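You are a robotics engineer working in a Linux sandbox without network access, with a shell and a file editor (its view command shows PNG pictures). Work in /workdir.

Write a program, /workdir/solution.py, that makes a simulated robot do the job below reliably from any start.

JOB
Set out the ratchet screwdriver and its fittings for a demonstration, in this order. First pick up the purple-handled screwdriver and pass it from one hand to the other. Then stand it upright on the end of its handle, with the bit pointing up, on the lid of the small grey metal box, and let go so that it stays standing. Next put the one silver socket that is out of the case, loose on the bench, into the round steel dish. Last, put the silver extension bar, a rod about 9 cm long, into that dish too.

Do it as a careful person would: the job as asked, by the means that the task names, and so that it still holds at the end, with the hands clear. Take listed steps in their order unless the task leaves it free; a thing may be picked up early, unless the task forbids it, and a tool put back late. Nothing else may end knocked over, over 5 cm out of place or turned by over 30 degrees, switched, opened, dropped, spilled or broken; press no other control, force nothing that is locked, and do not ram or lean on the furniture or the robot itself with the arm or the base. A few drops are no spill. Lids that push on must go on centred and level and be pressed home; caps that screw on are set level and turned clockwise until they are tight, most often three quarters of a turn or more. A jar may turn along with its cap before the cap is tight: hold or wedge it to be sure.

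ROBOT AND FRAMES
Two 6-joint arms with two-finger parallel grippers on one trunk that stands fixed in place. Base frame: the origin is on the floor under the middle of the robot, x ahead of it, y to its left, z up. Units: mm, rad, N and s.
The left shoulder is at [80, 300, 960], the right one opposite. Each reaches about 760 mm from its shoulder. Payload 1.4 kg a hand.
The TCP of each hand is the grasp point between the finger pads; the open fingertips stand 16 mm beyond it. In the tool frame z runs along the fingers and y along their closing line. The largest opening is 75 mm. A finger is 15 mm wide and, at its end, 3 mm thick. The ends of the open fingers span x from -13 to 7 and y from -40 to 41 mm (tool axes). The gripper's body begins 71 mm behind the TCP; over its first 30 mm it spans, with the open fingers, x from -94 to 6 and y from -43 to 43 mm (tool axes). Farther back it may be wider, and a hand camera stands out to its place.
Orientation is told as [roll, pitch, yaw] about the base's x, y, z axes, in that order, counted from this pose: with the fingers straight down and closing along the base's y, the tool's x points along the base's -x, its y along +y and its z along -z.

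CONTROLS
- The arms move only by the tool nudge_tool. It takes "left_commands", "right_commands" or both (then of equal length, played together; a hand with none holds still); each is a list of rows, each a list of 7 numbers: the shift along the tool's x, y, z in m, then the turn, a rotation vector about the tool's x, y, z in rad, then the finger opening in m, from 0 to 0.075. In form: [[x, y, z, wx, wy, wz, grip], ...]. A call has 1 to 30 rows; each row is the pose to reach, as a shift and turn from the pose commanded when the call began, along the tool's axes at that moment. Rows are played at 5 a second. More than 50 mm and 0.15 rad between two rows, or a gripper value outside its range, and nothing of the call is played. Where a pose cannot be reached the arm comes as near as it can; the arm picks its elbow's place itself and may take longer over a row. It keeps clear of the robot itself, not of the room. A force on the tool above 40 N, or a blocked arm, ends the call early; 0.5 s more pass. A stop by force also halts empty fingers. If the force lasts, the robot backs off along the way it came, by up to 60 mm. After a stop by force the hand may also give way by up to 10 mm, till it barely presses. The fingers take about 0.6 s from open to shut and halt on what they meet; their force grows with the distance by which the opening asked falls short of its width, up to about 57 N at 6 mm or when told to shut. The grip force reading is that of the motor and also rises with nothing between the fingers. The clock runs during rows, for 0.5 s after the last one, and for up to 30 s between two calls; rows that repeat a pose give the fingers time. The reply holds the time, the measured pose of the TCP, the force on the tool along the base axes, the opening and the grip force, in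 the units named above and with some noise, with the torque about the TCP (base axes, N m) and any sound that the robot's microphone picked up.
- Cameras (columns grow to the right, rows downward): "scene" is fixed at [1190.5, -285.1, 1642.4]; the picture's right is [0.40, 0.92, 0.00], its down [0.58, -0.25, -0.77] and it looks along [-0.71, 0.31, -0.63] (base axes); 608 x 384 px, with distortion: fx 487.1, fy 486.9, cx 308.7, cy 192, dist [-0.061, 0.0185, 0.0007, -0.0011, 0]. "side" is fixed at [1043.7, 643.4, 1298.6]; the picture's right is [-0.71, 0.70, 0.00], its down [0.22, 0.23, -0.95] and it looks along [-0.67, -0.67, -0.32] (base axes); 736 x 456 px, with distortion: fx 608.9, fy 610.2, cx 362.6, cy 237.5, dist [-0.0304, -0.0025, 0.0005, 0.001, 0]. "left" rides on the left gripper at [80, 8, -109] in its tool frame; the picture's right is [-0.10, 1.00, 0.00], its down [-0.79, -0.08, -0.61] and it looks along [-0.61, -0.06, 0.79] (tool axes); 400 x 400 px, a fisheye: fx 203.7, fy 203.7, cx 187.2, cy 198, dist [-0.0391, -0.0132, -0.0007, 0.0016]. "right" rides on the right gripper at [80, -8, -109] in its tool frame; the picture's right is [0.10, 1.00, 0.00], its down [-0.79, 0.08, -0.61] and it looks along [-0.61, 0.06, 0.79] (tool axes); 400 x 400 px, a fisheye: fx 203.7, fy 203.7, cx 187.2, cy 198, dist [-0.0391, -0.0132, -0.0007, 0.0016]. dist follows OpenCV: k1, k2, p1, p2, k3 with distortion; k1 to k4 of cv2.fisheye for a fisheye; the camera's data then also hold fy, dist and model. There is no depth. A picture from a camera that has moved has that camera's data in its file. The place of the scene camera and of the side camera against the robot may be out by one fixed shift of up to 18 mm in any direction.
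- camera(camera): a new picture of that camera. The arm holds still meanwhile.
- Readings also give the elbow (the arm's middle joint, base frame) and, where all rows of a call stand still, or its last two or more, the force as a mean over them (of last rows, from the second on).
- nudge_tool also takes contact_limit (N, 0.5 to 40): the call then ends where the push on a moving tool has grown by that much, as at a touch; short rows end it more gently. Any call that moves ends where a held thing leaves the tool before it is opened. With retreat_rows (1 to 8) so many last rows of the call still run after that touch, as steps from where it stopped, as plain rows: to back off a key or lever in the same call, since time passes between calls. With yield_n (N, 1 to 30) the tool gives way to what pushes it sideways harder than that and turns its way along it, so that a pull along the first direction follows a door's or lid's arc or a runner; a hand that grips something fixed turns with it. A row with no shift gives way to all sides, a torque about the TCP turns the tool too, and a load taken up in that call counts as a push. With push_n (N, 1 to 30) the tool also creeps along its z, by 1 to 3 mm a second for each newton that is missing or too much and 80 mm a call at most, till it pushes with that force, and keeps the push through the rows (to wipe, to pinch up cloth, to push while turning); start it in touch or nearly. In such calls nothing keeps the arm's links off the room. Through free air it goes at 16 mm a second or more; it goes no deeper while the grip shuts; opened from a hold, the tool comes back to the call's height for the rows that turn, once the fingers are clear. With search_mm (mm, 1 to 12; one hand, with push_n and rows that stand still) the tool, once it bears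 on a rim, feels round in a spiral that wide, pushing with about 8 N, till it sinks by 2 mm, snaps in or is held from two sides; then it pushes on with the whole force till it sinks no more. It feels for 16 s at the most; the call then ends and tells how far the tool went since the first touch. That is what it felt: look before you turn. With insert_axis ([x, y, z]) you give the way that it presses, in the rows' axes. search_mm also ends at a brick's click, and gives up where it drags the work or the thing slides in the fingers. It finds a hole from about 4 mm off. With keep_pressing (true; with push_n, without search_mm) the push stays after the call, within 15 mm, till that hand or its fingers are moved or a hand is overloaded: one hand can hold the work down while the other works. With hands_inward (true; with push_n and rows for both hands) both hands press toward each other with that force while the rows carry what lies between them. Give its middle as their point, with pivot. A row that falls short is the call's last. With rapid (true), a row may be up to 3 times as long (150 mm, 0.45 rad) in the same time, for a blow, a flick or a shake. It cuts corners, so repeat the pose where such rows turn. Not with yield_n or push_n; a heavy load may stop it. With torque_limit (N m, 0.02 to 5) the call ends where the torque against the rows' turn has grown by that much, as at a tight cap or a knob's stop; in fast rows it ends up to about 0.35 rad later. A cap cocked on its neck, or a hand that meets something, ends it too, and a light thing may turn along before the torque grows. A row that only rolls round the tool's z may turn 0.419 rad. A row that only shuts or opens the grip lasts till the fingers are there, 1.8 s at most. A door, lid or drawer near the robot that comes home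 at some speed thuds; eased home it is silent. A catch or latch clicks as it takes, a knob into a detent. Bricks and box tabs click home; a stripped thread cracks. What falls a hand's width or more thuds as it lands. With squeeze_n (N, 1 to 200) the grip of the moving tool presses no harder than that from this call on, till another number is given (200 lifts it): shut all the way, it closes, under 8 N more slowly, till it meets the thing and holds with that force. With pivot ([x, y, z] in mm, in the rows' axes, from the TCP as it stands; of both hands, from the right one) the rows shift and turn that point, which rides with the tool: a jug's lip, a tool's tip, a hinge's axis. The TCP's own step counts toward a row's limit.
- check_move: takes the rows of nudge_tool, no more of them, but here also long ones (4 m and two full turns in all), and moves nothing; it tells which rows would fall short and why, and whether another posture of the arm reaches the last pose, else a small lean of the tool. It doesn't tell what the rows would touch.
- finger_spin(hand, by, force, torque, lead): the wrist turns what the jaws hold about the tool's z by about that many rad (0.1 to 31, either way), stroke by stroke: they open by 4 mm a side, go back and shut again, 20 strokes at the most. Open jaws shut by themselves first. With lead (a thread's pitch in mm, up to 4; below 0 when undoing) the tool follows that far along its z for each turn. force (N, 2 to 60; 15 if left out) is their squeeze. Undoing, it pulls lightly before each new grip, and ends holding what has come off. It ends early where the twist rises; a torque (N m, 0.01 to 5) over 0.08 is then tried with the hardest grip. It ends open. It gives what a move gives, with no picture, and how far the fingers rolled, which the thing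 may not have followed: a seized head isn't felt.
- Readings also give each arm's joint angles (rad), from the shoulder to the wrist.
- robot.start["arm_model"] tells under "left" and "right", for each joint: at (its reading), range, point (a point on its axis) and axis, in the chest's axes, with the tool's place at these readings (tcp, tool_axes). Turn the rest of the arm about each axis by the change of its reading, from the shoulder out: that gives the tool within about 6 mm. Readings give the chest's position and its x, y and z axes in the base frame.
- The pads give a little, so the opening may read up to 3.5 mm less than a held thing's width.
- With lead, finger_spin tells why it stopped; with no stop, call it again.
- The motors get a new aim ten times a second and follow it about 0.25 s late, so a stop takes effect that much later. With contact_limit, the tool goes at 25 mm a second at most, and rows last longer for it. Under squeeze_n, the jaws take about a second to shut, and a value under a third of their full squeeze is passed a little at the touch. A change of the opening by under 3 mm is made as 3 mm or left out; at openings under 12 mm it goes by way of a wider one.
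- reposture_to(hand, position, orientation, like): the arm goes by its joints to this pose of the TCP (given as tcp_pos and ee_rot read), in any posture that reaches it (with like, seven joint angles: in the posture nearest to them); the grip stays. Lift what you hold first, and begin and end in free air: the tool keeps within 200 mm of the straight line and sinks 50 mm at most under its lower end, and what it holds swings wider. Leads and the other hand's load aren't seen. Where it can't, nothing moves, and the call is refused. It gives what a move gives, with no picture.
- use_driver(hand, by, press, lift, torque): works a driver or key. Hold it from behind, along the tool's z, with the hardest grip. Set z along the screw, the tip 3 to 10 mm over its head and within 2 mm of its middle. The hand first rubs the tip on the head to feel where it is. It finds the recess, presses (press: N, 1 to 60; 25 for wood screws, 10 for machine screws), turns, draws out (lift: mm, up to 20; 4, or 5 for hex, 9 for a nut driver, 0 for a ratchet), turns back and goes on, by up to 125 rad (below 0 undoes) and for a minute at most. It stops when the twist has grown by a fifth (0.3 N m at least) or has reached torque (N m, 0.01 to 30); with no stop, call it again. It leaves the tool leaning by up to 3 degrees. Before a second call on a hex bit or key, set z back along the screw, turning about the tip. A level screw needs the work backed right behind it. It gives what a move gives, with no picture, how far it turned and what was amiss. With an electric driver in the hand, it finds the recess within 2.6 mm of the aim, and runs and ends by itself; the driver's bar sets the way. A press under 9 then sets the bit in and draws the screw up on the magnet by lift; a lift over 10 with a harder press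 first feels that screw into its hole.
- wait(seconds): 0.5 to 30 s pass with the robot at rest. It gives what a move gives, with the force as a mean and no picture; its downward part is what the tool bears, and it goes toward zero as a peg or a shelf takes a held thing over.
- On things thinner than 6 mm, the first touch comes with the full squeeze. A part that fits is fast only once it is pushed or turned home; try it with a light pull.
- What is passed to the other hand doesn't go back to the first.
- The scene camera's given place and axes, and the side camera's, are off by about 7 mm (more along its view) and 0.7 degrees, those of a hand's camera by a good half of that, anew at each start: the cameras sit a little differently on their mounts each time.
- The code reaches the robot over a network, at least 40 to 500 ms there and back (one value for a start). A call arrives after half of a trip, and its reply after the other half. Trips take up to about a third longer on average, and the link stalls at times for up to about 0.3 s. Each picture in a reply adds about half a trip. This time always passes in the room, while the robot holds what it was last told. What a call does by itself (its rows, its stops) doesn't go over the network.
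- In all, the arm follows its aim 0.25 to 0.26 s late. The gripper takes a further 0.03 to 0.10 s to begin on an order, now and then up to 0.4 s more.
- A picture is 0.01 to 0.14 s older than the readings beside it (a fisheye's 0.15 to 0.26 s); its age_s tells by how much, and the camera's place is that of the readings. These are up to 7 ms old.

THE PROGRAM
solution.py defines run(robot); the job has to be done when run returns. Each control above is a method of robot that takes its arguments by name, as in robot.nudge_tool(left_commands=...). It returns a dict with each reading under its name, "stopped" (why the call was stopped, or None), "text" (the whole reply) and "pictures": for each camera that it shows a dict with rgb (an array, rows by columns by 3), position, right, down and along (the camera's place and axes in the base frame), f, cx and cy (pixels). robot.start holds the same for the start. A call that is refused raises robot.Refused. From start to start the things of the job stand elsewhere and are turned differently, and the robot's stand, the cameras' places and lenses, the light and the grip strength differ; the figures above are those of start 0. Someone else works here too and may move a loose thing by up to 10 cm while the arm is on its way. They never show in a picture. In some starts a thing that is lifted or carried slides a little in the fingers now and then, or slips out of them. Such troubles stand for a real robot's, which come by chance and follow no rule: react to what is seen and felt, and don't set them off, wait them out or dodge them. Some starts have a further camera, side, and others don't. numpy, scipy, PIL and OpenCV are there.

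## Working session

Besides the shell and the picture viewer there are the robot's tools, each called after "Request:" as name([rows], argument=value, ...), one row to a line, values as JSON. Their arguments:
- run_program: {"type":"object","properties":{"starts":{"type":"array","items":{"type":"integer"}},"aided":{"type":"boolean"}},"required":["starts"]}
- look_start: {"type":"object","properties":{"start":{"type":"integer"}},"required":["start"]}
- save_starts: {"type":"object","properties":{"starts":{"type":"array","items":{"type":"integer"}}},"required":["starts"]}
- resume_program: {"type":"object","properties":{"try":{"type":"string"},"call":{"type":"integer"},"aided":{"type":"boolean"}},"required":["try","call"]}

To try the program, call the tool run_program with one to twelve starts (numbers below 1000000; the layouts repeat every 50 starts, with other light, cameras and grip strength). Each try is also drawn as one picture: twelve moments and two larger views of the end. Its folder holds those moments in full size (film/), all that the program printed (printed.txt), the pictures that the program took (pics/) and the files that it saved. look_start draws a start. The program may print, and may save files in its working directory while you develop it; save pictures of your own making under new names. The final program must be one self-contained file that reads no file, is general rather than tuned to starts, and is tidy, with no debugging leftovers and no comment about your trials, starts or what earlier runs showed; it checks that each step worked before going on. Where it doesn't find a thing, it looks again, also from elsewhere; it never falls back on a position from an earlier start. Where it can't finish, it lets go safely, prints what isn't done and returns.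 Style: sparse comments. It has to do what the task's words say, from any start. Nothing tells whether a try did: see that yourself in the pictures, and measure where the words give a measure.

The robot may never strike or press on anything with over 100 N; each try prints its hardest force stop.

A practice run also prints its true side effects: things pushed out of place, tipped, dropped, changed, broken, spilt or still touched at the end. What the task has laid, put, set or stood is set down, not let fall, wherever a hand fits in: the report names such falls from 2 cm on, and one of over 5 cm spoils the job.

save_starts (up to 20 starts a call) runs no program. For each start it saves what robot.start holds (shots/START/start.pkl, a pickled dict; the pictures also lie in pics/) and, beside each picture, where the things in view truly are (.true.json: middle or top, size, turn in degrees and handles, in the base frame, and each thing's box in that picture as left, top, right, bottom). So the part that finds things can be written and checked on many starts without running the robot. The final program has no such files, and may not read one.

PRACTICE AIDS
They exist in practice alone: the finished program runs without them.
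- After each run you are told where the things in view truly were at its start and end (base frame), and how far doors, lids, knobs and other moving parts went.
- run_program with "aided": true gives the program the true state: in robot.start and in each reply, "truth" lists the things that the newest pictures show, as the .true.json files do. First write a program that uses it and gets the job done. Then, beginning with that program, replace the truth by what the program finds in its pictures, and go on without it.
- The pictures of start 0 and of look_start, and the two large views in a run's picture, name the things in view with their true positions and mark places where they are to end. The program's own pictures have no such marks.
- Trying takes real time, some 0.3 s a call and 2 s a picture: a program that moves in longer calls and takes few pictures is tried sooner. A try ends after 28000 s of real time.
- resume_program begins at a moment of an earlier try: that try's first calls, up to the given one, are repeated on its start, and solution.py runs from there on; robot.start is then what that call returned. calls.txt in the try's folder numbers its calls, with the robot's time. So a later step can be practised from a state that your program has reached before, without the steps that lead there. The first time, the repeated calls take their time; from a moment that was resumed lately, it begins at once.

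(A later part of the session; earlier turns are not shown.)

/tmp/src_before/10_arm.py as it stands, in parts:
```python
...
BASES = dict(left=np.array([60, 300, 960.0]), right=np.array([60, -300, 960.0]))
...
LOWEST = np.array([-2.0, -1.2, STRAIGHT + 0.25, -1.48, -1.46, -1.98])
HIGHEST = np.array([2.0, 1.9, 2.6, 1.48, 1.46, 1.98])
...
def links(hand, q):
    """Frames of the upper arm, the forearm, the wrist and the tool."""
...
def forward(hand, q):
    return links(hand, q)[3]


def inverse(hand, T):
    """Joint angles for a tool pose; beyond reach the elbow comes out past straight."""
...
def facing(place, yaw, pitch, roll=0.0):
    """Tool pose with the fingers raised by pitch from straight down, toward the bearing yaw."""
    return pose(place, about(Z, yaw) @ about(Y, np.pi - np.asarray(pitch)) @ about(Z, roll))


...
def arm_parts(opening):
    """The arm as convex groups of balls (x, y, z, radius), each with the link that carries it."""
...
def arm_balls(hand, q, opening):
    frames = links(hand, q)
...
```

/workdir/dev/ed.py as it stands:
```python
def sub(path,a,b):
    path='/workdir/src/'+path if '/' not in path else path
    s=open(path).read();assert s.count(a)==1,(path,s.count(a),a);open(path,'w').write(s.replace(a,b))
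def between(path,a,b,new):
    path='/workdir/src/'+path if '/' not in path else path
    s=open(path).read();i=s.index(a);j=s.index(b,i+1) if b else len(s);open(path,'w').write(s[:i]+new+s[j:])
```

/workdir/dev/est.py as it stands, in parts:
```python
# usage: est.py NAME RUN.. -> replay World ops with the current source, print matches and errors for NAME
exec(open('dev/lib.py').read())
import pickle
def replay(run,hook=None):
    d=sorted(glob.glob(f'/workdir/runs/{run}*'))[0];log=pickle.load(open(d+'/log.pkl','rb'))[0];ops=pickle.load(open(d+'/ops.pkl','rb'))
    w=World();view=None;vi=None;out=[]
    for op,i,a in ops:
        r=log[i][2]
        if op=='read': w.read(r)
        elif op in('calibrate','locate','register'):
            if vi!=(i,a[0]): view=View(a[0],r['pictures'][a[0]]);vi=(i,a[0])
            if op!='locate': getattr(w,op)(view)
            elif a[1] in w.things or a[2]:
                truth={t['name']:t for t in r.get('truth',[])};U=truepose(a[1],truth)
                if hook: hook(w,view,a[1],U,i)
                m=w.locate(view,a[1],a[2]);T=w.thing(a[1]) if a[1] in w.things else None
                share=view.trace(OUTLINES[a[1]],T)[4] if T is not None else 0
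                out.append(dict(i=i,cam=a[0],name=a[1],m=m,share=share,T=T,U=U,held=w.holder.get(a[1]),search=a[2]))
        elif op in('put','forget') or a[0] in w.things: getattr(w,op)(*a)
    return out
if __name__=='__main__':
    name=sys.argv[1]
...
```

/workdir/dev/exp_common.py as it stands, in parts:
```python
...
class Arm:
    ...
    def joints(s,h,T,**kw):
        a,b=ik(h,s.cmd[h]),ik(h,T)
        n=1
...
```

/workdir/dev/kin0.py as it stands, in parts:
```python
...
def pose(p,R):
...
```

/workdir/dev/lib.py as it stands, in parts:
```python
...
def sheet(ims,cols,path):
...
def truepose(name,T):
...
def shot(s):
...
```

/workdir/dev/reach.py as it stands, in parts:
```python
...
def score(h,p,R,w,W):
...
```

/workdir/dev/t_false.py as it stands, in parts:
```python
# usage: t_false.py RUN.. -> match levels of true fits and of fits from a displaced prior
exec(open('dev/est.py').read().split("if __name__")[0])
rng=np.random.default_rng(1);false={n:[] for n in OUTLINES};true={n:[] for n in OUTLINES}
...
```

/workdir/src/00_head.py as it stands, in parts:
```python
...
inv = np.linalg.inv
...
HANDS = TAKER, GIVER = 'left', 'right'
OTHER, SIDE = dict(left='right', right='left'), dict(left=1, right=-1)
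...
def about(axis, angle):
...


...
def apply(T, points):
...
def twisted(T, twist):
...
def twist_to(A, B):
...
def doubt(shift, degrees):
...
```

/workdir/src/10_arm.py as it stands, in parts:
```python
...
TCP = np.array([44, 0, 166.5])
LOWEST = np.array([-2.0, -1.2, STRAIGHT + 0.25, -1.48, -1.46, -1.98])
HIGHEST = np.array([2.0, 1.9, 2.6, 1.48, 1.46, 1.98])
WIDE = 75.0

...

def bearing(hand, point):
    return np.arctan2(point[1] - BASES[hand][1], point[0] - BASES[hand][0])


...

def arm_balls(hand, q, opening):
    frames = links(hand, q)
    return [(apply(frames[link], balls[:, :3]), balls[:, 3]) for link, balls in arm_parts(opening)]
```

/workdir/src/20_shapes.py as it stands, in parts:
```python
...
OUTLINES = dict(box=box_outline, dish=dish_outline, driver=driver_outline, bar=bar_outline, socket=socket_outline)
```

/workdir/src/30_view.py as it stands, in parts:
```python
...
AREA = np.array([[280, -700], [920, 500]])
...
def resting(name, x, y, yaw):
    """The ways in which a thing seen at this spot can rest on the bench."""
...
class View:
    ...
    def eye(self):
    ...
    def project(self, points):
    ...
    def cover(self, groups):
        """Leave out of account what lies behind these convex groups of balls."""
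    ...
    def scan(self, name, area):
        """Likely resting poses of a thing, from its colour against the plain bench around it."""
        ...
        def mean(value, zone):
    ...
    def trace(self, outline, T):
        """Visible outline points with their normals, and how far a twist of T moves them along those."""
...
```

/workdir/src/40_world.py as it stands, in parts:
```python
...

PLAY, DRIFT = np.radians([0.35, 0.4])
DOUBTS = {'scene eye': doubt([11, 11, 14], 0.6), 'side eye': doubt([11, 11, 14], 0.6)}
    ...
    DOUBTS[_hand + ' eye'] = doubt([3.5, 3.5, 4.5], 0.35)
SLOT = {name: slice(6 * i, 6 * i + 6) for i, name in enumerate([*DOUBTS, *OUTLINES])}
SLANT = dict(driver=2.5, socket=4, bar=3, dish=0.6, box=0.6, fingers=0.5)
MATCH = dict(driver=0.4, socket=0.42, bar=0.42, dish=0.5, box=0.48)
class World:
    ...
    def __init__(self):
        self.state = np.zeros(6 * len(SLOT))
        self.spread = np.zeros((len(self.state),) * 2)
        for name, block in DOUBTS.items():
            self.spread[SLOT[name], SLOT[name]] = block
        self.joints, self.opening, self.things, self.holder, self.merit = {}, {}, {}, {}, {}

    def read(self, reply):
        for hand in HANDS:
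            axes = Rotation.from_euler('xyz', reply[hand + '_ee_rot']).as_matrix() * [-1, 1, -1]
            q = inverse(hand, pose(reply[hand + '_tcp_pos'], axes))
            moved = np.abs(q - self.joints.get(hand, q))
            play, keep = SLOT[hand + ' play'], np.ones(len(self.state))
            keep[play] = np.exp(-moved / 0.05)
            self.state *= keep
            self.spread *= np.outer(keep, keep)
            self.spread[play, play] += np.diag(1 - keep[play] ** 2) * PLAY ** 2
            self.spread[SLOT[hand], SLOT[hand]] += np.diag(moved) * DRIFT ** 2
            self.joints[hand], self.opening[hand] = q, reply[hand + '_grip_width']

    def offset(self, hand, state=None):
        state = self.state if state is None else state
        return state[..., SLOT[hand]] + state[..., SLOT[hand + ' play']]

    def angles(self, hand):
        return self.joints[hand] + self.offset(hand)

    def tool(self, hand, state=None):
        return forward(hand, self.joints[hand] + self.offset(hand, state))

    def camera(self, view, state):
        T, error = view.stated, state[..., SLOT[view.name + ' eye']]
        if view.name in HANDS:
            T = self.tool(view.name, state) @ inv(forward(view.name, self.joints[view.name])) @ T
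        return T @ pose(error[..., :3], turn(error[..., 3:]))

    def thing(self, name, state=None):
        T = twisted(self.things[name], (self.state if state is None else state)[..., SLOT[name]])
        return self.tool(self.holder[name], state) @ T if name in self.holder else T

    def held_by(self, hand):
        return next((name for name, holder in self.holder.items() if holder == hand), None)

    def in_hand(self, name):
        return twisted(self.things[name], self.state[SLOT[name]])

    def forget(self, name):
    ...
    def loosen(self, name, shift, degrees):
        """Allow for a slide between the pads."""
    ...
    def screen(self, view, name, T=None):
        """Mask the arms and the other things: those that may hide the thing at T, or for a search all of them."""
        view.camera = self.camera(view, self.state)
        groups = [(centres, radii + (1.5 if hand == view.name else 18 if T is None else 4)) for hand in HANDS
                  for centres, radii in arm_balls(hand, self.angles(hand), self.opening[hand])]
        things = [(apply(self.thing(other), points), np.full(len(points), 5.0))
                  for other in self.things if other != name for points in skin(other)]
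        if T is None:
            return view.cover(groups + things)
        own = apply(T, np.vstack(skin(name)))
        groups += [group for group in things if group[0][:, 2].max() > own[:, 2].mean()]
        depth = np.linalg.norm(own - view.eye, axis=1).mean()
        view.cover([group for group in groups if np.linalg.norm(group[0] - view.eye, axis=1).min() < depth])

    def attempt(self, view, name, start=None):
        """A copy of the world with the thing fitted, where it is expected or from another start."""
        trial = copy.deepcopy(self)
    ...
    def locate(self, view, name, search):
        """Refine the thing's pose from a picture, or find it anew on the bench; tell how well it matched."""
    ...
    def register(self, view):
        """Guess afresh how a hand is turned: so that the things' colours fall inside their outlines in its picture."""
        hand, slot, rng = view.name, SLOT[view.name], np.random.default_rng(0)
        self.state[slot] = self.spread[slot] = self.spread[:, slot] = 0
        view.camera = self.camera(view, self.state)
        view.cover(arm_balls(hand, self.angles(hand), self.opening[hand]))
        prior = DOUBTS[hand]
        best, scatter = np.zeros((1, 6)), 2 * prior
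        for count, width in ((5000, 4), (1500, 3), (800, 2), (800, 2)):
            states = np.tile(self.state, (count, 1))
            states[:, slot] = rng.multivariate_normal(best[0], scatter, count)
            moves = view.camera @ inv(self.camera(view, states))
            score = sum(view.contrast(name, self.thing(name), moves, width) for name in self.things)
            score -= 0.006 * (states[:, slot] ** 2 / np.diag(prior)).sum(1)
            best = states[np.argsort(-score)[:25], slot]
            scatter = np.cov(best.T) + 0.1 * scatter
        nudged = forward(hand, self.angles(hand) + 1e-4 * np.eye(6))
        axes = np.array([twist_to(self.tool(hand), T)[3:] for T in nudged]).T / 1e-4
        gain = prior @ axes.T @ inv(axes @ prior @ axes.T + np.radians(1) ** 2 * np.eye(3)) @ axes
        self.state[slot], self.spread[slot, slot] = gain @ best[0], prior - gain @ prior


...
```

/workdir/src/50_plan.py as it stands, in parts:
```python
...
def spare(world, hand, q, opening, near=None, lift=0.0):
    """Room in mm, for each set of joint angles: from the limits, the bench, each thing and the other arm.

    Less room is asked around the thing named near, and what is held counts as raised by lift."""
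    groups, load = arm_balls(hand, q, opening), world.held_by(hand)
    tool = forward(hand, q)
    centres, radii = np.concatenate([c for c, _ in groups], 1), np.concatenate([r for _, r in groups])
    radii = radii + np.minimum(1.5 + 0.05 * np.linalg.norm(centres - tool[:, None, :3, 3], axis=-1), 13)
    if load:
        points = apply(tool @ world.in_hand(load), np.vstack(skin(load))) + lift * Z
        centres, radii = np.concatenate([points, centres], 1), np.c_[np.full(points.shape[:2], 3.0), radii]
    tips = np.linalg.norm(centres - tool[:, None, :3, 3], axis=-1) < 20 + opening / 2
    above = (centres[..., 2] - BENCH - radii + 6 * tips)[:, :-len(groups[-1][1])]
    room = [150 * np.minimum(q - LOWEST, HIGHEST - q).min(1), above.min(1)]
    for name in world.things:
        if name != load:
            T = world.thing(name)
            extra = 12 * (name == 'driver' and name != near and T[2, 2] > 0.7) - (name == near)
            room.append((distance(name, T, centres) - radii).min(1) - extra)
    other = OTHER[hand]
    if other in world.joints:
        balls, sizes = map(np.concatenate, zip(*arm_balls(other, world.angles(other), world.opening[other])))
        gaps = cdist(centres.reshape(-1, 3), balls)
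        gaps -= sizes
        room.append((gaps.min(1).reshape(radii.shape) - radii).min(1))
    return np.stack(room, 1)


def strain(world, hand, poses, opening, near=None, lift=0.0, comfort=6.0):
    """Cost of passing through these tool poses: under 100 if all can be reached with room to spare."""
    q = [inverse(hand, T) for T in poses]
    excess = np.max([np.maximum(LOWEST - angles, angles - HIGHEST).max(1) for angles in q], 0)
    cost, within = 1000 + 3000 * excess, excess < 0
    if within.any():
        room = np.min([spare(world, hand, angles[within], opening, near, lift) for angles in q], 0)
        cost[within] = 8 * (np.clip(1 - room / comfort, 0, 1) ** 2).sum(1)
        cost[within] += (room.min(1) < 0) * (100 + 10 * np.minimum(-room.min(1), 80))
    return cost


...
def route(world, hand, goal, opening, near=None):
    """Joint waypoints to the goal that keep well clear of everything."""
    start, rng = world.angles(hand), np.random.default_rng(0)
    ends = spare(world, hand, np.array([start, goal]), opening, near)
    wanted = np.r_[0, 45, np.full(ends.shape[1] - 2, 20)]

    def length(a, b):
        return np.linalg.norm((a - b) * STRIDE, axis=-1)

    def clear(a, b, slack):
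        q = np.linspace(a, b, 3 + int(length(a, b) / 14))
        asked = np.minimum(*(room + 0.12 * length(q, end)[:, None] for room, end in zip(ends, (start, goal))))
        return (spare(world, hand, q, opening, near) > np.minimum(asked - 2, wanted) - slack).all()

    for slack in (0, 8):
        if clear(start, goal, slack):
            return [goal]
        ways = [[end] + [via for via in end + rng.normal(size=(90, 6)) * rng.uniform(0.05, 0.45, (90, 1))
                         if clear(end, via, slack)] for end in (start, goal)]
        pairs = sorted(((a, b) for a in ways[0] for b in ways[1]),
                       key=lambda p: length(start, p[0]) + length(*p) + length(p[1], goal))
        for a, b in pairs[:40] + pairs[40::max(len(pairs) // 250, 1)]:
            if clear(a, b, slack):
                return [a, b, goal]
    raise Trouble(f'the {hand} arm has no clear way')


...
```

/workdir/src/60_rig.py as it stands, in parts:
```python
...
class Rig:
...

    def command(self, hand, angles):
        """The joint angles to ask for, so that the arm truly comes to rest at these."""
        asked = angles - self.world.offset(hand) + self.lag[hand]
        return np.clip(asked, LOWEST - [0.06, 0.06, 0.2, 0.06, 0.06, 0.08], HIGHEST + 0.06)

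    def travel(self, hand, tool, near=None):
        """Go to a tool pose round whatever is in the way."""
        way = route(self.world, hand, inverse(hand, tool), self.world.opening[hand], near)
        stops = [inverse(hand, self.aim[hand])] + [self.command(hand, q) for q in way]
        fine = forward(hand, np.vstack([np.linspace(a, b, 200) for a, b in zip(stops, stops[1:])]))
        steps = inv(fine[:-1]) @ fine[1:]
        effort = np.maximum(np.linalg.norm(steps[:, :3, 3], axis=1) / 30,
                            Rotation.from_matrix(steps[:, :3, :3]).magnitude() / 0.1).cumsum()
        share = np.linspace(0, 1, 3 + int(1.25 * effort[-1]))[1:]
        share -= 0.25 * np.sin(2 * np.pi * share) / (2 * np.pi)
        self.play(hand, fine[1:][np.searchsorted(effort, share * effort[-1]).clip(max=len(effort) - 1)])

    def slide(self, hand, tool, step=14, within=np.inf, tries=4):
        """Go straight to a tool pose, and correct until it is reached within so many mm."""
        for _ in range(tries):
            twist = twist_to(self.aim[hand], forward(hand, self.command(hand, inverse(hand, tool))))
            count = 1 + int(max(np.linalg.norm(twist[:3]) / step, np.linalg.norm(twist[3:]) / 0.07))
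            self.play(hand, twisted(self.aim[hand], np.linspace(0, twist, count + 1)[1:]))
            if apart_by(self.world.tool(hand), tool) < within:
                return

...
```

```bash
cd /workdir; cp -r src /tmp/src_ctx5; cat > /tmp/e.py <<'E'
exec(open('dev/ed.py').read())
sub('10_arm.py',"STRAIGHT + 0.25, -1.48, -1.46, -1.98])\nHIGHEST = np.array([2.0, 1.9, 2.6, 1.48, 1.46, 1.98])\n",
"0.53, -1.47, -1.47, -1.98])\nHIGHEST = np.array([2.0, 1.9, 2.6, 1.47, 1.47, 1.98])\nSOFTNESS = np.radians([0, 0.9, 0.3, 1.6, 9.8, 11.5]) / 1000\n")
sub('10_arm.py',"def bearing(hand, point):",'''def rates(hand, q, point=np.zeros(3)):
    """The twist of a point of the tool for a turn of each joint."""
    T = forward(hand, q + 1e-4 * np.eye(7, 6)) @ pose(point)
    return np.array([twist_to(T[6], nudged) for nudged in T[:6]]) / 1e-4


def bearing(hand, point):''')
between('10_arm.py',"\n\ndef arm_balls(",None,"\n\n")
between('40_world.py',"PLAY, DRIFT","SLOT =",'''PLAY, DRIFT = np.radians([0.15, 0.15])
DOUBTS = {'scene eye': doubt([11, 11, 14], 0.6), 'side eye': doubt([11, 11, 14], 0.6)}
ZEROING = {}
for _hand in HANDS:
    DOUBTS[_hand] = np.diag(np.radians([0.4, 0.3, 0.3, 2.8, 1.5, 2.1]) ** 2)
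    DOUBTS[_hand + ' play'] = PLAY ** 2 * np.eye(6)
    DOUBTS[_hand + ' base'] = doubt([2, 2, 1.5], 0.2)
    DOUBTS[_hand + ' eye'] = doubt([2.5, 2.5, 4.8], 0.35)
    # The joints' errors are known to shift the tool little at the arm's home pose.
    ZEROING[_hand] = rates(_hand, inverse(_hand, facing([300, 300 * SIDE[_hand], 885], 0, 0))) * np.repeat([-0.91, 0], 3)
LEAN = np.array([-1.7, 0.5, 1.4, 0, -0.01, 0])
''')
between('40_world.py',"    def read(","    def camera(",'''    def read(self, reply):
        for hand in HANDS:
            axes = Rotation.from_euler('xyz', reply[hand + '_ee_rot']).as_matrix() * [-1, 1, -1]
            q = inverse(hand, pose(reply[hand + '_tcp_pos'], axes))
            moved = np.abs(q - self.joints.get(hand, q))
            play, keep = SLOT[hand + ' play'], np.ones(len(self.state))
            keep[play] = np.exp(-moved / 0.05)
            self.state *= keep
            self.spread *= np.outer(keep, keep)
            self.spread[play, play] += np.diag(1 - keep[play] ** 2) * PLAY ** 2
            self.spread[SLOT[hand], SLOT[hand]] += np.diag(moved) * DRIFT ** 2
            self.joints[hand], self.opening[hand] = q, reply[hand + '_grip_width']
            self.sag[hand] = DROOP - SOFTNESS * rates(hand, q, HEFT)[:, 2]

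    def errors(self, hand, state=None):
        """How an arm's base is displaced, and how far its joints stand from their readings."""
        state = self.state if state is None else state
        fixed, base = state[..., SLOT[hand]], pose(BASES[hand])
        footing = twisted(base, LEAN + state[..., SLOT[hand + ' base']] + fixed @ ZEROING[hand]) @ inv(base)
        return footing, fixed + state[..., SLOT[hand + ' play']] + self.sag[hand]

    def frames(self, hand, q, state=None):
        footing, offset = self.errors(hand, state)
        return [footing @ T for T in links(hand, q + offset)]

    def solve(self, hand, tool):
        """The joint readings at which the tool truly has this pose."""
        footing, offset = self.errors(hand)
        return inverse(hand, inv(footing) @ tool) - offset

    def tool(self, hand, state=None):
        return self.frames(hand, self.joints[hand], state)[3]

    def balls(self, hand, q=None, opening=None):
        frames = self.frames(hand, self.joints[hand] if q is None else q)
        return [(apply(frames[link], balls[:, :3]), balls[:, 3])
                for link, balls in arm_parts(self.opening[hand] if opening is None else opening)]

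''')
sub('40_world.py',"self.joints, self.opening, self.things, self.holder, self.merit = {}, {}, {}, {}, {}","self.joints, self.sag, self.opening = {}, {}, {}\n        self.things, self.holder, self.merit = {}, {}, {}")
sub('10_arm.py',"SOFTNESS = np.radians([0, 0.9, 0.3, 1.6, 9.8, 11.5]) / 1000\n","""# The arm's weight bends its joints: a fixed part, and a part for each mm of lever of the hand's centre of mass.
DROOP, SOFTNESS = np.radians([0, 0.31, 0, 0, 0, 0]), np.radians([0, 0.9, 0.3, 1.6, 9.8, 11.5]) / 1000
HEFT = np.array([-30, 0, -110.0])
""")
sub('40_world.py',"for centres, radii in arm_balls(hand, self.angles(hand), self.opening[hand])]","for centres, radii in self.balls(hand)]")
sub('40_world.py',"view.cover(arm_balls(hand, self.angles(hand), self.opening[hand]))","view.cover(self.balls(hand))")
sub('40_world.py',"""        nudged = forward(hand, self.angles(hand) + 1e-4 * np.eye(6))
        axes = np.array([twist_to(self.tool(hand), T)[3:] for T in nudged]).T / 1e-4
""","""        axes = rates(hand, self.joints[hand])[:, 3:].T
""")
sub('50_plan.py',"""    groups, load = arm_balls(hand, q, opening), world.held_by(hand)
    tool = forward(hand, q)
""","""    groups, load = world.balls(hand, q, opening), world.held_by(hand)
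    tool = world.frames(hand, q)[3]
""")
sub('50_plan.py',"zip(*arm_balls(other, world.angles(other), world.opening[other])))","zip(*world.balls(other)))")
sub('50_plan.py',"q = [inverse(hand, T) for T in poses]","q = [world.solve(hand, T) for T in poses]")
sub('50_plan.py',"start, rng = world.angles(hand),","start, rng = world.joints[hand],")
between('60_rig.py',"    def command(","    def travel(",'''    def command(self, hand, q):
        """The joint angles to ask for, so that the arm comes to rest at these readings."""
        asked = q + self.lag[hand]
        asked += max(LOWEST[2] - 0.03 - asked[2], 0) * np.array([0, -0.5, 1, -0.5, 0, 0])
        return np.clip(asked, LOWEST - 0.05, HIGHEST + 0.05)

''')
sub('60_rig.py',"route(self.world, hand, inverse(hand, tool),","route(self.world, hand, self.world.solve(hand, tool),")
sub('60_rig.py',"self.command(hand, inverse(hand, tool))","self.command(hand, self.world.solve(hand, tool))")
E
python3 /tmp/e.py; grep -n "angles(\|arm_balls\|offset(" src/*.py dev/*.py | grep -v "^dev/\(e[0-9]\|exp\|reach\)"
cat > dev/score.py <<'E'
# usage: score.py [old] [PLAY DRIFT] -> replay all runs with ops; prediction error before each fit and error after
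import sys
src=open('dev/est.py').read().split("if __name__")[0]
if 'old' in sys.argv: exec(open('dev/lib.py').read().replace('/workdir/src/','/tmp/src_ctx5/'));src=src.replace("exec(open('dev/lib.py').read())","")
exec(src)
for a in sys.argv[1:]:
    if '=' in a: exec(a)
runs=[a for a in sys.argv[1:] if a[0]=='0'] or [f.split('/')[-2] for f in sorted(glob.glob('/workdir/runs/*/ops.pkl'))]
A=[]
for run in runs:
    pre=[]
    def hook(w,view,name,U,i):
        pre.append((w.camera(view,w.state),w.thing(name) if name in w.things else None))
        view.w=w
    out=replay(run,hook)
    for o,(C,T) in zip(out,pre):
        if o['m']>0 and o['U'] is not None and o['i']>25: A.append((o['name'],bool(o['held']),o['cam'] in HANDS,o['m'],*(o['T'][:3,3]-o['U'][:3,3])))
    print(run,len(out),sum(o['m']>0 for o in out),round(sum(o['m'] for o in out),1),flush=True)
for name in OUTLINES:
    for held in(False,True):
        E=np.array([a[3:] for a in A if a[:2]==(name,held)])
        if len(E): print(f'{name:7s} held={held:d} n={len(E):4d} m {E[:,0].mean():.3f} median',np.median(E[:,1:],0).round(1),'|e| 50/90',np.percentile(np.abs(E[:,1:]),[50,90],axis=0).round(1).tolist())
E
export OMP_NUM_THREADS=1; ls runs/*/ops.pkl; time (python3 dev/score.py old > /tmp/s_old.txt & python3 dev/score.py > /tmp/s_new.txt; wait); cat /tmp/s_old.txt /tmp/s_new.txt
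```

```text
dev/camerr.py:9:            view.cover([(c,r+2) for h in HANDS for c,r in arm_balls(h,w.angles(h),w.opening[h]) if h==view.name or np.linalg.norm(c-C[:3,3],axis=1).min()<np.linalg.norm(T[:3,3]-C[:3,3])]);view.camera=C
dev/shape.py:37:                v.camera=v.stated;v.cover([(c,rr+4) for c,rr in arm_balls(n,w.joints[n],75)]);v.camera=d[4];V.append((v,P))
dev/state.py:10:        print(i,'q',np.degrees(w.joints[h]).round(),'off',np.degrees(w.offset(h)),'sd',np.degrees(sd[SLOT[h]]),'eye',w.state[SLOT[h+' eye']][:3],np.degrees(w.state[SLOT[h+' eye']][3:]))
dev/t_reg.py:31:        off={h:np.degrees(w.offset(h)+D[h]) for h in HANDS}
runs/009_start4/ops.pkl
runs/010_start0/ops.pkl
runs/010_start15/ops.pkl
runs/010_start25/ops.pkl
runs/010_start4/ops.pkl
runs/011_start1/ops.pkl
runs/011_start15/ops.pkl
runs/011_start25/ops.pkl
runs/012_start15/ops.pkl
runs/012_start2/ops.pkl
runs/012_start3/ops.pkl
runs/013_start3/ops.pkl
runs/013_start5/ops.pkl
runs/013_start6/ops.pkl
runs/013_start7/ops.pkl
runs/013_start8/ops.pkl
runs/013_start9/ops.pkl
runs/016_start12/ops.pkl
runs/016_start14/ops.pkl
runs/016_start18/ops.pkl
runs/016_start25/ops.pkl
runs/016_start3/ops.pkl
runs/016_start7/ops.pkl
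Still running in the background as job /tmp/bash_jobs.1000/48305a8bfbc6 (pid 5154).
```

```bash
cd /workdir; paste /tmp/s_old.txt /tmp/s_new.txt | head -23; tail -8 /tmp/s_old.txt; tail -8 /tmp/s_new.txt; cat /tmp/bash_jobs.1000/48305a8bfbc6/stderr
```

```text
009_start4 165 112 75.6	009_start4 165 112 76.2
010_start0 247 143 99.3	010_start0 247 146 102.0
010_start15 241 151 104.8	010_start15 241 151 104.5
010_start25 317 181 134.2	010_start25 317 181 133.9
010_start4 220 128 87.7	010_start4 220 128 87.5
011_start1 230 158 112.4	011_start1 230 157 111.5
011_start15 105 93 64.8	011_start15 105 94 65.6
011_start25 234 140 98.4	011_start25 234 142 100.2
012_start15 219 145 100.5	012_start15 219 146 101.3
012_start2 248 176 124.9	012_start2 248 176 124.8
012_start3 339 239 161.2	012_start3 339 239 160.8
013_start3 305 202 135.8	013_start3 305 202 135.6
013_start5 254 169 114.8	013_start5 254 169 114.7
013_start6 290 197 133.4	013_start6 290 196 132.9
013_start7 280 173 118.4	013_start7 280 122 84.8
013_start8 273 205 141.5	013_start8 273 206 142.4
013_start9 279 188 134.4	013_start9 279 189 135.2
016_start12 264 169 119.6	016_start12 264 169 119.5
016_start14 250 178 122.7	016_start14 250 180 123.8
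016_start18 283 186 128.8	016_start18 283 186 128.9
016_start25 292 188 131.1	016_start25 292 197 138.2
016_start3 253 176 118.5	016_start3 253 178 119.8
016_start7 279 202 139.8	016_start7 279 202 139.8
box     held=0 n= 706 m 0.646 median [ 1.5 -3.  -0.2] |e| 50/90 [[4.5, 3.8, 0.2], [11.1, 9.8, 0.5]]
dish    held=0 n= 952 m 0.767 median [ 1.9 -3.1  0.1] |e| 50/90 [[3.4, 4.7, 0.1], [11.2, 16.6, 0.3]]
driver  held=0 n= 232 m 0.675 median [ 2.  -2.4  0.3] |e| 50/90 [[6.9, 2.8, 0.4], [12.1, 8.7, 1.0]]
driver  held=1 n= 256 m 0.587 median [ 2.2 -2.2  1.2] |e| 50/90 [[6.3, 2.8, 1.3], [12.9, 7.4, 2.9]]
bar     held=0 n= 476 m 0.690 median [ 1.9 -3.3 -0.5] |e| 50/90 [[4.8, 5.1, 0.5], [11.5, 12.5, 0.8]]
bar     held=1 n=  33 m 0.701 median [ 0.9 -3.5  0.9] |e| 50/90 [[5.8, 4.5, 1.2], [10.3, 12.0, 6.9]]
socket  held=0 n= 262 m 0.662 median [ 1.  -2.8  0.1] |e| 50/90 [[4.2, 4.3, 0.2], [10.8, 10.4, 0.4]]
socket  held=1 n=  47 m 0.710 median [ 0.8 -4.3  0. ] |e| 50/90 [[4.1, 6.1, 1.0], [12.6, 16.0, 2.4]]
box     held=0 n= 700 m 0.647 median [ 1.2  0.3 -0.2] |e| 50/90 [[1.5, 0.9, 0.2], [3.1, 2.0, 0.4]]
dish    held=0 n= 947 m 0.768 median [2.1 0.2 0.2] |e| 50/90 [[2.3, 1.1, 0.2], [4.0, 2.7, 0.3]]
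driver  held=0 n= 232 m 0.674 median [1.9 0.5 0.5] |e| 50/90 [[2.7, 1.3, 0.5], [4.2, 2.3, 1.2]]
driver  held=1 n= 242 m 0.587 median [1.1 1.6 1.2] |e| 50/90 [[1.3, 1.8, 1.2], [4.1, 3.5, 2.1]]
bar     held=0 n= 465 m 0.690 median [ 1.5 -0.3 -0.5] |e| 50/90 [[1.8, 1.0, 0.5], [3.3, 3.1, 0.8]]
bar     held=1 n=  31 m 0.709 median [ 0.6 -1.   1.2] |e| 50/90 [[2.7, 2.4, 1.4], [5.2, 3.5, 3.6]]
socket  held=0 n= 268 m 0.660 median [0.5 0.1 0. ] |e| 50/90 [[1.0, 0.8, 0.2], [3.3, 2.3, 0.4]]
socket  held=1 n=  47 m 0.712 median [ 0.8 -0.3  0.4] |e| 50/90 [[1.8, 1.9, 0.9], [7.0, 3.6, 2.0]]

real	10m7.681s
user	19m28.964s
sys	0m7.811s
```

```bash
cd /workdir; cat > dev/est2.py <<'E'
# usage: est2.py RUN a b -> per-look summary with the current source
exec(open('dev/est.py').read().split("if __name__")[0])
a,b=int(sys.argv[2]),int(sys.argv[3]);last=None;line=''
for o in replay(sys.argv[1],upto=b):
    if o['i']<a: continue
    if (o['i'],o['cam'])!=last: print(line);line=f"{o['i']} {o['cam']}";last=(o['i'],o['cam'])
    if o['m']>0 or o['share']>.35 or o['T'] is None:
        line+=f" | {o['name']} {o['m']:.2f}/{o['share']:.1f}"
        if o['T'] is not None and o['U'] is not None: line+=' '+str((o['T'][:3,3]-o['U'][:3,3]).round().astype(int)).replace('  ',' ')
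        if o['T'] is not None and o['name']=='socket' and abs(o['T'][2,2])<.7: line+=' LYING'
print(line)
E
sed -i 's/def replay(run,hook=None):/def replay(run,hook=None,upto=1e9):/; s/^        r=log\[i\]\[2\]$/        r=log[i][2]\n        if i>upto: break/' dev/est.py; export OMP_NUM_THREADS=1; python3 dev/est2.py 013_start7 0 60 & python3 dev/est2.py 016_start14 0 30 > /tmp/b.txt; wait; cat /tmp/b.txt
```

```text
0 scene | box 0.66/1.0 [-12 -5  0] | dish 0.84/1.0 [-7 -6 0] | driver 0.61/1.0 [-8 -9 0] | bar 0.61/1.0 [-9 -7 0] | socket 0.61/0.5 [-31  7 -3] LYING
0 side | box 0.64/1.0 [-2 -9 0] | dish 0.79/1.0 [ 0 -8 0] | driver 0.70/1.0 [ -1 -11  0] | bar 0.57/1.0 [-1 -9 0] | socket 0.59/1.0 [ -2 -11  0]
5 left | box 0.66/1.0 [-2 -5 0] | dish 0.81/0.7 [ 0 -5 0] | driver 0.74/1.0 [-4 -3 0] | bar 0.74/0.6 [-3 -3 0]
6 right | box 0.00/1.0 [-1 -2 0] | dish 0.50/0.8 [-1 -1 0] | driver 0.51/1.0 [117 -27  0] | bar 0.53/1.0 [-208  47  0] | socket 0.00/1.0 [-4 -2 0]
7 scene | box 0.68/1.0 [-3 -1 0] | dish 0.85/1.0 [-2 -1 0] | driver 0.64/1.0 [-5 -2 0]
8 side | box 0.62/1.0 [-3 -1 0] | dish 0.81/1.0 [-2 -1 0] | driver 0.70/1.0 [-5 -3 0]
11 right | dish 0.00/1.0 [-2 -1 0] | driver 0.00/1.0 [-5 -3 0] | bar 0.00/0.7 [-208  47  0] | socket 0.00/1.0 [-4 -2 0]
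12 scene | box 0.68/1.0 [-3 -1 0] | dish 0.84/1.0 [-2 -1 0] | driver 0.64/1.0 [-5 -3 0] | bar 0.00/1.0 [-208  47  0] | socket 0.63/1.0 [-3 -1 0]
13 side | box 0.62/1.0 [-3 -1 0] | dish 0.78/1.0 [-2 -1 0] | driver 0.67/1.0 [-5 -2 0] | bar 0.00/1.0 [-208  47  0] | socket 0.60/1.0 [-3 -1 0]
16 right | dish 0.00/1.0 [-2 -1 0] | driver 0.00/1.0 [-5 -2 0] | socket 0.00/1.0 [-3 -1 0]
17 scene | box 0.68/1.0 [-3 -1 0] | dish 0.84/1.0 [-2 -1 0] | driver 0.61/1.0 [-5 -2 0] | bar 0.00/1.0 [-208  47  0] | socket 0.63/1.0 [-3 -1 1]
18 side | box 0.62/1.0 [-3 -1 0] | dish 0.78/1.0 [-2 -1 0] | driver 0.66/0.9 [-5 -2 0] | bar 0.00/1.0 [-208  47  0] | socket 0.59/1.0 [-3 -1 1]
23 right | dish 0.00/0.9 [-2 -1 0] | driver 0.00/1.0 [-5 -2 0] | socket 0.00/1.0 [-3 -1 1]
24 scene | box 0.68/1.0 [-3 -1 0] | dish 0.84/1.0 [-2 -1 0] | driver 0.62/1.0 [-5 -2 0] | bar 0.00/1.0 [-208  47  0] | socket 0.63/1.0 [-3 -1 1]
25 side | box 0.62/1.0 [-3 -1 0] | dish 0.77/1.0 [-2 -1 0] | driver 0.65/0.9 [-5 -2 0] | bar 0.00/1.0 [-208  47  0] | socket 0.58/1.0 [-3 -1 1]
33 right | dish 0.00/1.0 [-2 -1 0] | driver 0.00/0.7 [-4 -6 10] | bar 0.00/0.8 [-208  47  0] | socket 0.00/1.0 [-3 -1 1]
37 right | box 0.00/1.0 [-3 -1 0] | dish 0.00/1.0 [-2 -1 0] | driver 0.00/0.7 [-15 13 22] | bar 0.00/1.0 [-208  47  0] | socket 0.00/1.0 [-3 -1 1]
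39 left | driver 0.00/0.9 [-15 14 21] | socket 0.67/0.4 [-2 -1 1]
41 left | driver 0.00/0.8 [-15 14 21]
43 left | driver 0.00/0.4 [-15 13 21]
56 left
58 scene | box 0.69/0.4 [-1 -2 0] | dish 0.84/1.0 [-1 -1 0]
59 side | box 0.60/1.0 [-1 -2 0] | dish 0.79/1.0 [ 0 -1 0]

0 scene | box 0.65/1.0 [-15 -3  0] | dish 0.78/1.0 [-9 -4 0] | driver 0.57/1.0 [ -6 -13  0] | bar 0.55/1.0 [-10 -8  0] | socket 0.85/0.6 [-19  6 -4] LYING
0 side | box 0.71/1.0 [-11 -5  0] | dish 0.81/1.0 [-7 -5 0] | driver 0.73/1.0 [ -6 -10  0] | bar 0.68/1.0 [-6 -9 0] | socket 0.00/1.0 [-16  7 -4] LYING
5 scene | box 0.64/1.0 [-9 -8 0] | dish 0.78/1.0 [-7 -7 0] | driver 0.59/1.0 [ -4 -10  0] | bar 0.54/1.0 [ -6 -10  0] | socket 0.72/0.6 [-16  6 -4] LYING
6 side | box 0.70/1.0 [-9 -8 0] | dish 0.77/1.0 [-7 -7 0] | driver 0.73/1.0 [ -5 -10  0] | bar 0.69/1.0 [ -6 -10  0] | socket 0.00/1.0 [-16  6 -4] LYING
7 left | box 0.65/1.0 [-3 -4 0] | dish 0.74/1.0 [-1 -3 0] | driver 0.61/1.0 [-1 -2 0] | bar 0.85/0.8 [-1 -3 0]
8 right | box 0.69/1.0 [-2 -1 0] | driver 0.60/1.0 [ 1 -1 0] | bar 0.83/0.6 [ 0 -2 0]
9 scene | box 0.65/1.0 [-1 -1 0] | dish 0.79/1.0 [-1 0 0] | driver 0.60/1.0 [ 1 -1 0]
10 side | box 0.70/1.0 [-1 -1 0] | dish 0.81/1.0 [-1 0 0] | driver 0.73/1.0 [ 0 -1 0]
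13 right | dish 0.68/1.0 [-1 0 0] | driver 0.50/1.0 [ 2 -1 0] | bar 0.84/1.0 [ 0 -1 0]
16 right | dish 0.56/1.0 [0 1 0] | driver 0.51/1.0 [ 3 -1 0] | bar 0.84/1.0 [ 1 -1 0]
18 right | dish 0.00/1.0 [0 1 0] | driver 0.53/1.0 [ 3 -1 0] | bar 0.86/1.0 [ 1 -1 0]
25 right | dish 0.69/1.0 [1 1 0] | driver 0.60/0.5 [ 4 -2 0] | bar 0.85/1.0 [ 1 -1 -1]
29 right | box 0.62/1.0 [0 1 0] | driver 0.49/0.5 [3 1 0] | bar 0.64/1.0 [ 1 1 -1]
```

```bash
cd /workdir; cat > /tmp/e.py <<'E'
exec(open('dev/ed.py').read())
sub('40_world.py',"""        groups += [group for group in things if group[0][:, 2].max() > own[:, 2].mean()]
        depth = np.linalg.norm(own - view.eye, axis=1).mean()
        view.cover([group for group in groups if np.linalg.norm(group[0] - view.eye, axis=1).min() < depth])
""","""        depth = np.linalg.norm(own - view.eye, axis=1).mean()
        sight = (np.vstack([own, view.eye]) @ COMPASS.T).min(0) + 4
        view.cover([group for group in groups if np.linalg.norm(group[0] - view.eye, axis=1).min() < depth]
                   + [group for group in things if ((group[0] @ COMPASS.T).max(0) > sight).all()])
""")
sub('40_world.py',"SLOT = {","COMPASS = np.vstack([Z, about(Z, np.arange(72) * np.pi / 36) @ X])\nSLOT = {")
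E
python3 /tmp/e.py; export OMP_NUM_THREADS=1; python3 dev/est2.py 016_start14 0 12; cat dev/t_static.py dev/t_false.py; cat > /tmp/a.py <<'E'
exec(open('dev/lib.py').read())
ims=[]
for s in (14,7):
    d,T=shot(s);U=truepose('socket',T);print(U[:3,3],truepose('box',T)[:3,3],T['die-cast box']['yaw'])
    for c in('scene','side'):
        v=View(c,d['pictures'][c]);u=v.project(U[:3,3]).astype(int)
        ims.append(cv2.resize(v.lens['rgb'][u[1]-30:u[1]+30,u[0]-30:u[0]+30,::-1],None,fx=4,fy=4,interpolation=cv2.INTER_CUBIC))
sheet(ims,4,'/tmp/show.png')
E
python3 /tmp/a.py
```

```text
0 scene | box 0.65/1.0 [-15 -3  0] | dish 0.78/1.0 [-9 -4 0] | driver 0.57/1.0 [ -6 -13  0] | bar 0.55/1.0 [-10 -8  0] | socket 0.61/1.0 [-13 -8  0]
0 side | box 0.72/0.9 [-11 -5  0] | dish 0.81/1.0 [-7 -5 0] | driver 0.73/1.0 [-6 -9 0] | bar 0.69/1.0 [-6 -9 0] | socket 0.59/1.0 [-8 -9 0]
5 scene | box 0.67/1.0 [-8 -9 0] | dish 0.78/1.0 [-8 -8 0] | driver 0.59/1.0 [-4 -9 0] | bar 0.55/1.0 [ -6 -10  0] | socket 0.63/1.0 [ -8 -10  0]
6 side | box 0.72/1.0 [ -9 -10  0] | dish 0.77/1.0 [-8 -8 0] | driver 0.73/1.0 [-5 -9 0] | bar 0.68/1.0 [ -6 -11  0] | socket 0.59/1.0 [ -8 -10  0]
7 left | box 0.66/1.0 [-4 -5 0] | dish 0.74/1.0 [-3 -4 0] | driver 0.61/1.0 [-1 1 0] | bar 0.85/0.8 [-2 -2 0]
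8 right | box 0.71/1.0 [-2 -1 0] | driver 0.59/1.0 [ 1 -1 0] | bar 0.85/0.7 [-1 -2 0] | socket 0.54/0.2 [-2 -2 0]
9 scene | box 0.67/1.0 [-1 -2 0] | dish 0.79/1.0 [-2 -1 0] | driver 0.60/1.0 [ 1 -1 0]
10 side | box 0.72/0.9 [-1 -2 0] | dish 0.81/1.0 [-2 -1 0] | driver 0.73/1.0 [ 1 -1 0]
exec(open('dev/lib.py').read())
import time
bad=0
for s in map(int,sys.argv[1:]):
    d,T=shot(s);line=f'{s:2d}'
    for c in('scene','side'):
        if c not in d['pictures']: continue
        w=World();w.read(d);v=View(c,d['pictures'][c]);line+=' ||'
        if not v.usable: continue
        for n in('box','dish','driver','bar','socket'):
            m=w.locate(v,n,True);tp=truepose(n,T)
            e=np.linalg.norm(w.thing(n)[:3,3]-tp[:3,3]) if m else 0
            ang=np.degrees(np.arccos(np.clip(w.thing(n)[:3,2]@tp[:3,2],-1,1))) if m else 0
            if n=='driver' or not m or e>45 or ang>20: line+=f' {n[:2]} {m:.2f}'+(f'!{e:.0f}' if e>45 else 'r' if ang>20 else '')
    print(line,flush=True)
# usage: t_false.py RUN.. -> match levels of true fits and of fits from a displaced prior
exec(open('dev/est.py').read().split("if __name__")[0])
rng=np.random.default_rng(1);false={n:[] for n in OUTLINES};true={n:[] for n in OUTLINES}
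def hook(w,view,name,U,i):
    if name not in w.things or name in w.holder or view.name not in HANDS: return
    view.camera=w.camera(view,w.state)
    m,t=w.attempt(view,name)
    if m==0: return
    true[name].append((m,run,i))
    for _ in range(2):
        v=copy.deepcopy(w);a=rng.uniform(0,6.3);d=rng.uniform(15,100)
        if name=='driver' and rng.random()<.5: a=rng.choice([0,np.pi])
        v.things[name]=shifted(v.things[name],d*np.array([np.cos(a),np.sin(a),0]))
        m,t2=v.attempt(view,name)
        cam=lambda x:inv(x.camera(view,x.state))@x.thing(name)
        if m and np.linalg.norm(cam(t2)[:3,3]-cam(t)[:3,3])>8: false[name].append((m,run,i,round(d)))
for run in sys.argv[1:]: replay(run,hook)
for n in OUTLINES:
    print(n,'true',len(true[n]),np.percentile([x[0] for x in true[n]],[0,2,5,10,25,50]),[(round(x[0],2),*x[1:]) for x in sorted(true[n])[:6]])
    print('   false',len(false[n]),np.percentile([x[0] for x in false[n]],[50,75,90,95,98,100]),[(round(x[0],2),*x[1:]) for x in sorted(false[n])[-5:]])
[496.  112.  912.5] [480. 200. 900.] -90.0
[548.  124.  912.5] [480. 200. 900.] -90.0
```

View /tmp/show.png

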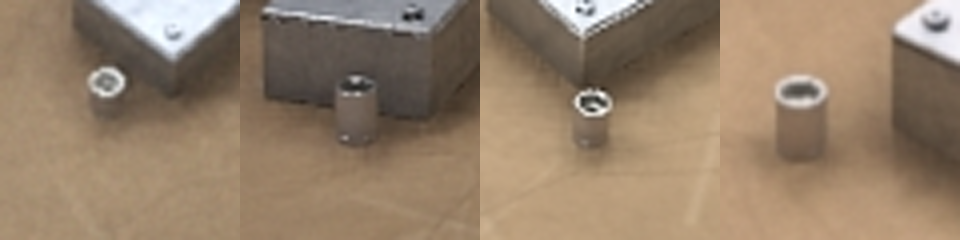

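```bash
cd /workdir; cat > /tmp/e.py <<'E'
exec(open('dev/ed.py').read())
between('40_world.py',"    def locate(","    def register(",'''    def locate(self, view, name, search):
        """Refine the thing's pose from a picture, or find it anew on the bench; tell how well it matched."""
        view.camera = self.camera(view, self.state)
        match, best, area, leader, starts = 0.0, None, AREA, MATCH[name] + 0.2, []
        if name in self.things:
            match, best = self.attempt(view, name)
            spot = self.thing(name)[:2, 3]
            if match > MATCH[name]:
                area, leader = np.clip(spot + [[-170], [170]], *AREA), match + 0.4
            elif view.trace(OUTLINES[name], self.thing(name))[4] < 0.7:
                leader = max(leader, self.merit.get(name, 0) + 0.05)
            elif name == 'socket':
                starts = [(0.25, T) for T in resting(name, *spot, 0)]
        if name in self.holder:
            slid = copy.deepcopy(self)
            slid.loosen(name, 9, 12)
            rival, trial = slid.attempt(view, name)
            if rival > max(match + 0.05, MATCH[name] + 0.08):
                match, best = rival, trial
        elif search:
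            self.screen(view, name)
            for mark, start in view.scan(name, area) + starts:
                rival, trial = self.attempt(view, name, start)
                merit = rival + 0.4 * mark - 0.08 * (name == 'socket' and start[2, 2] < 0.5)
                merit -= 0.3 * (1 - view.trace(OUTLINES[name], start)[4])
                if rival > MATCH[name] and merit > leader:
                    leader, match, best = merit, rival, trial
                    best.merit[name] = merit
        if match <= MATCH[name]:
            return 0.0
        vars(self).update(vars(best))
        return match

''')
E
python3 /tmp/e.py; cat dev/t_plan.py dev/t_rel.py
```

```text
exec(open('dev/lib.py').read())
import time
for s in map(int,sys.argv[1:]):
    d,T=shot(s);w=World();w.read(d);t0=time.time()
    for n in OUTLINES: w.put(n,truepose(n,T),doubt(1,1))
    for h in HANDS: w.joints[h]=inverse(h,PARK[h])
    c,v=plan_grasp(w,'right','driver','offer');line=f'{s} box {w.thing("box")[:2,3]} drv {v:.0f}'
    spot=(0,0)
    u=holding(w,'right','driver',grasp('driver',w.thing('driver'),c));O,v=plan_offer(u,'right');u.joints['right']=inverse('right',O)
    c,v2=plan_take(u,'left');line+=f' offer {u.thing("driver")[:3,3].round()} {u.thing("driver")[:3,2]} {O[:3,2]} {v:.0f} take {c} {v2:.0f}'
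    H=second_hold(u,'right',O,c);line+=f' room {spare(u,"left",inverse("left",H)[None],30)[0,-1]:.0f}';u=holding(u,'left','driver',H);u.joints['right']=w.joints['right']
    c,v=plan_stand(u,'left',spot);line+=f' stand {c} {v:.0f}'
    foot=lid_point(w,spot);u.joints['left']=inverse('left',plumb(u,foot,c[0]));line+=f' {spare(u,"left",u.joints["left"][None],75,"box",12)[0].round()}'
    for b in(1.,2.1):
        V,v=plan_view(u,'right',foot+90*Z,c[0]+b,240,.3);line+=f' view {np.degrees(np.arctan2(V[1,2],V[0,2])-c[0]):.0f} {v:.0f}'
    print(line,flush=True)
# plan socket and bar releases on true layouts
exec(open('dev/lib.py').read())
for s in map(int,sys.argv[1:]):
    d,T=shot(s);w=World();w.read(d)
    for n in OUTLINES: w.put(n,truepose(n,T),doubt(1,1))
    for h in HANDS: w.joints[h]=inverse(h,PARK[h])
    spot=plan_spots(w)[0];w.put('driver',pose(lid_point(w,spot)),doubt(1,1));dish=w.thing('dish')[:3,3]
    line=f'{s:2d} D {[int(np.linalg.norm(dish[:2]-BASES[h][:2])) for h in HANDS]} {spot[0]:3d}'
    for n in('socket','bar'):
        cost,h,direct=plan_stow(w,n);line+=f' | {h[0]}'
        if not direct:
            a=alone(w,h);c,_=plan_grasp(a,h,n);u=holding(a,h,n,grasp(n,w.thing(n),c));u.joints[h]=inverse(h,grasp(n,w.thing(n),c));u.joints[OTHER[h]]=w.joints[OTHER[h]]
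            c,_=plan_relay(u,h,n,OTHER[h],None);w.put(n,on_bench(u,n,c)[1],doubt(1,1));h=OTHER[h];line+='>'+h[0]
        a=alone(w,h);c,_=plan_grasp(a,h,n);u=holding(a,h,n,grasp(n,w.thing(n),c));c,v=plan_release(u,h,n)
        tool,pts=over_dish(u,n,c);P=tool@u.in_hand(n);fall=P[2,3]-DISH_FLOOR-(12.5 if n=='socket' else 6);b=bearing(h,dish);o=about(Z,-b)@(P[:3,3]-dish)
        line+=f' cost {v:3.0f} fall {fall:3.0f} low {c[5]:2.0f} pitch {c[1]:.2f} roll {c[2]:5.2f} off {o[0]:3.0f} {o[1]:3.0f} r {np.linalg.norm(pts[:,:2]-dish[:2],axis=1).max():.0f}'
        if n=='bar': line+=f' gap {np.linalg.norm(apply(P,np.linspace(-44,44,20)[:,None]*Z)[:,:2]-w.thing("socket")[:2,3],axis=1).min():.0f}'
        w.put(n,pose([*P[:2,3],DISH_FLOOR+12.5]),doubt(1,1))
    print(line,flush=True)
```

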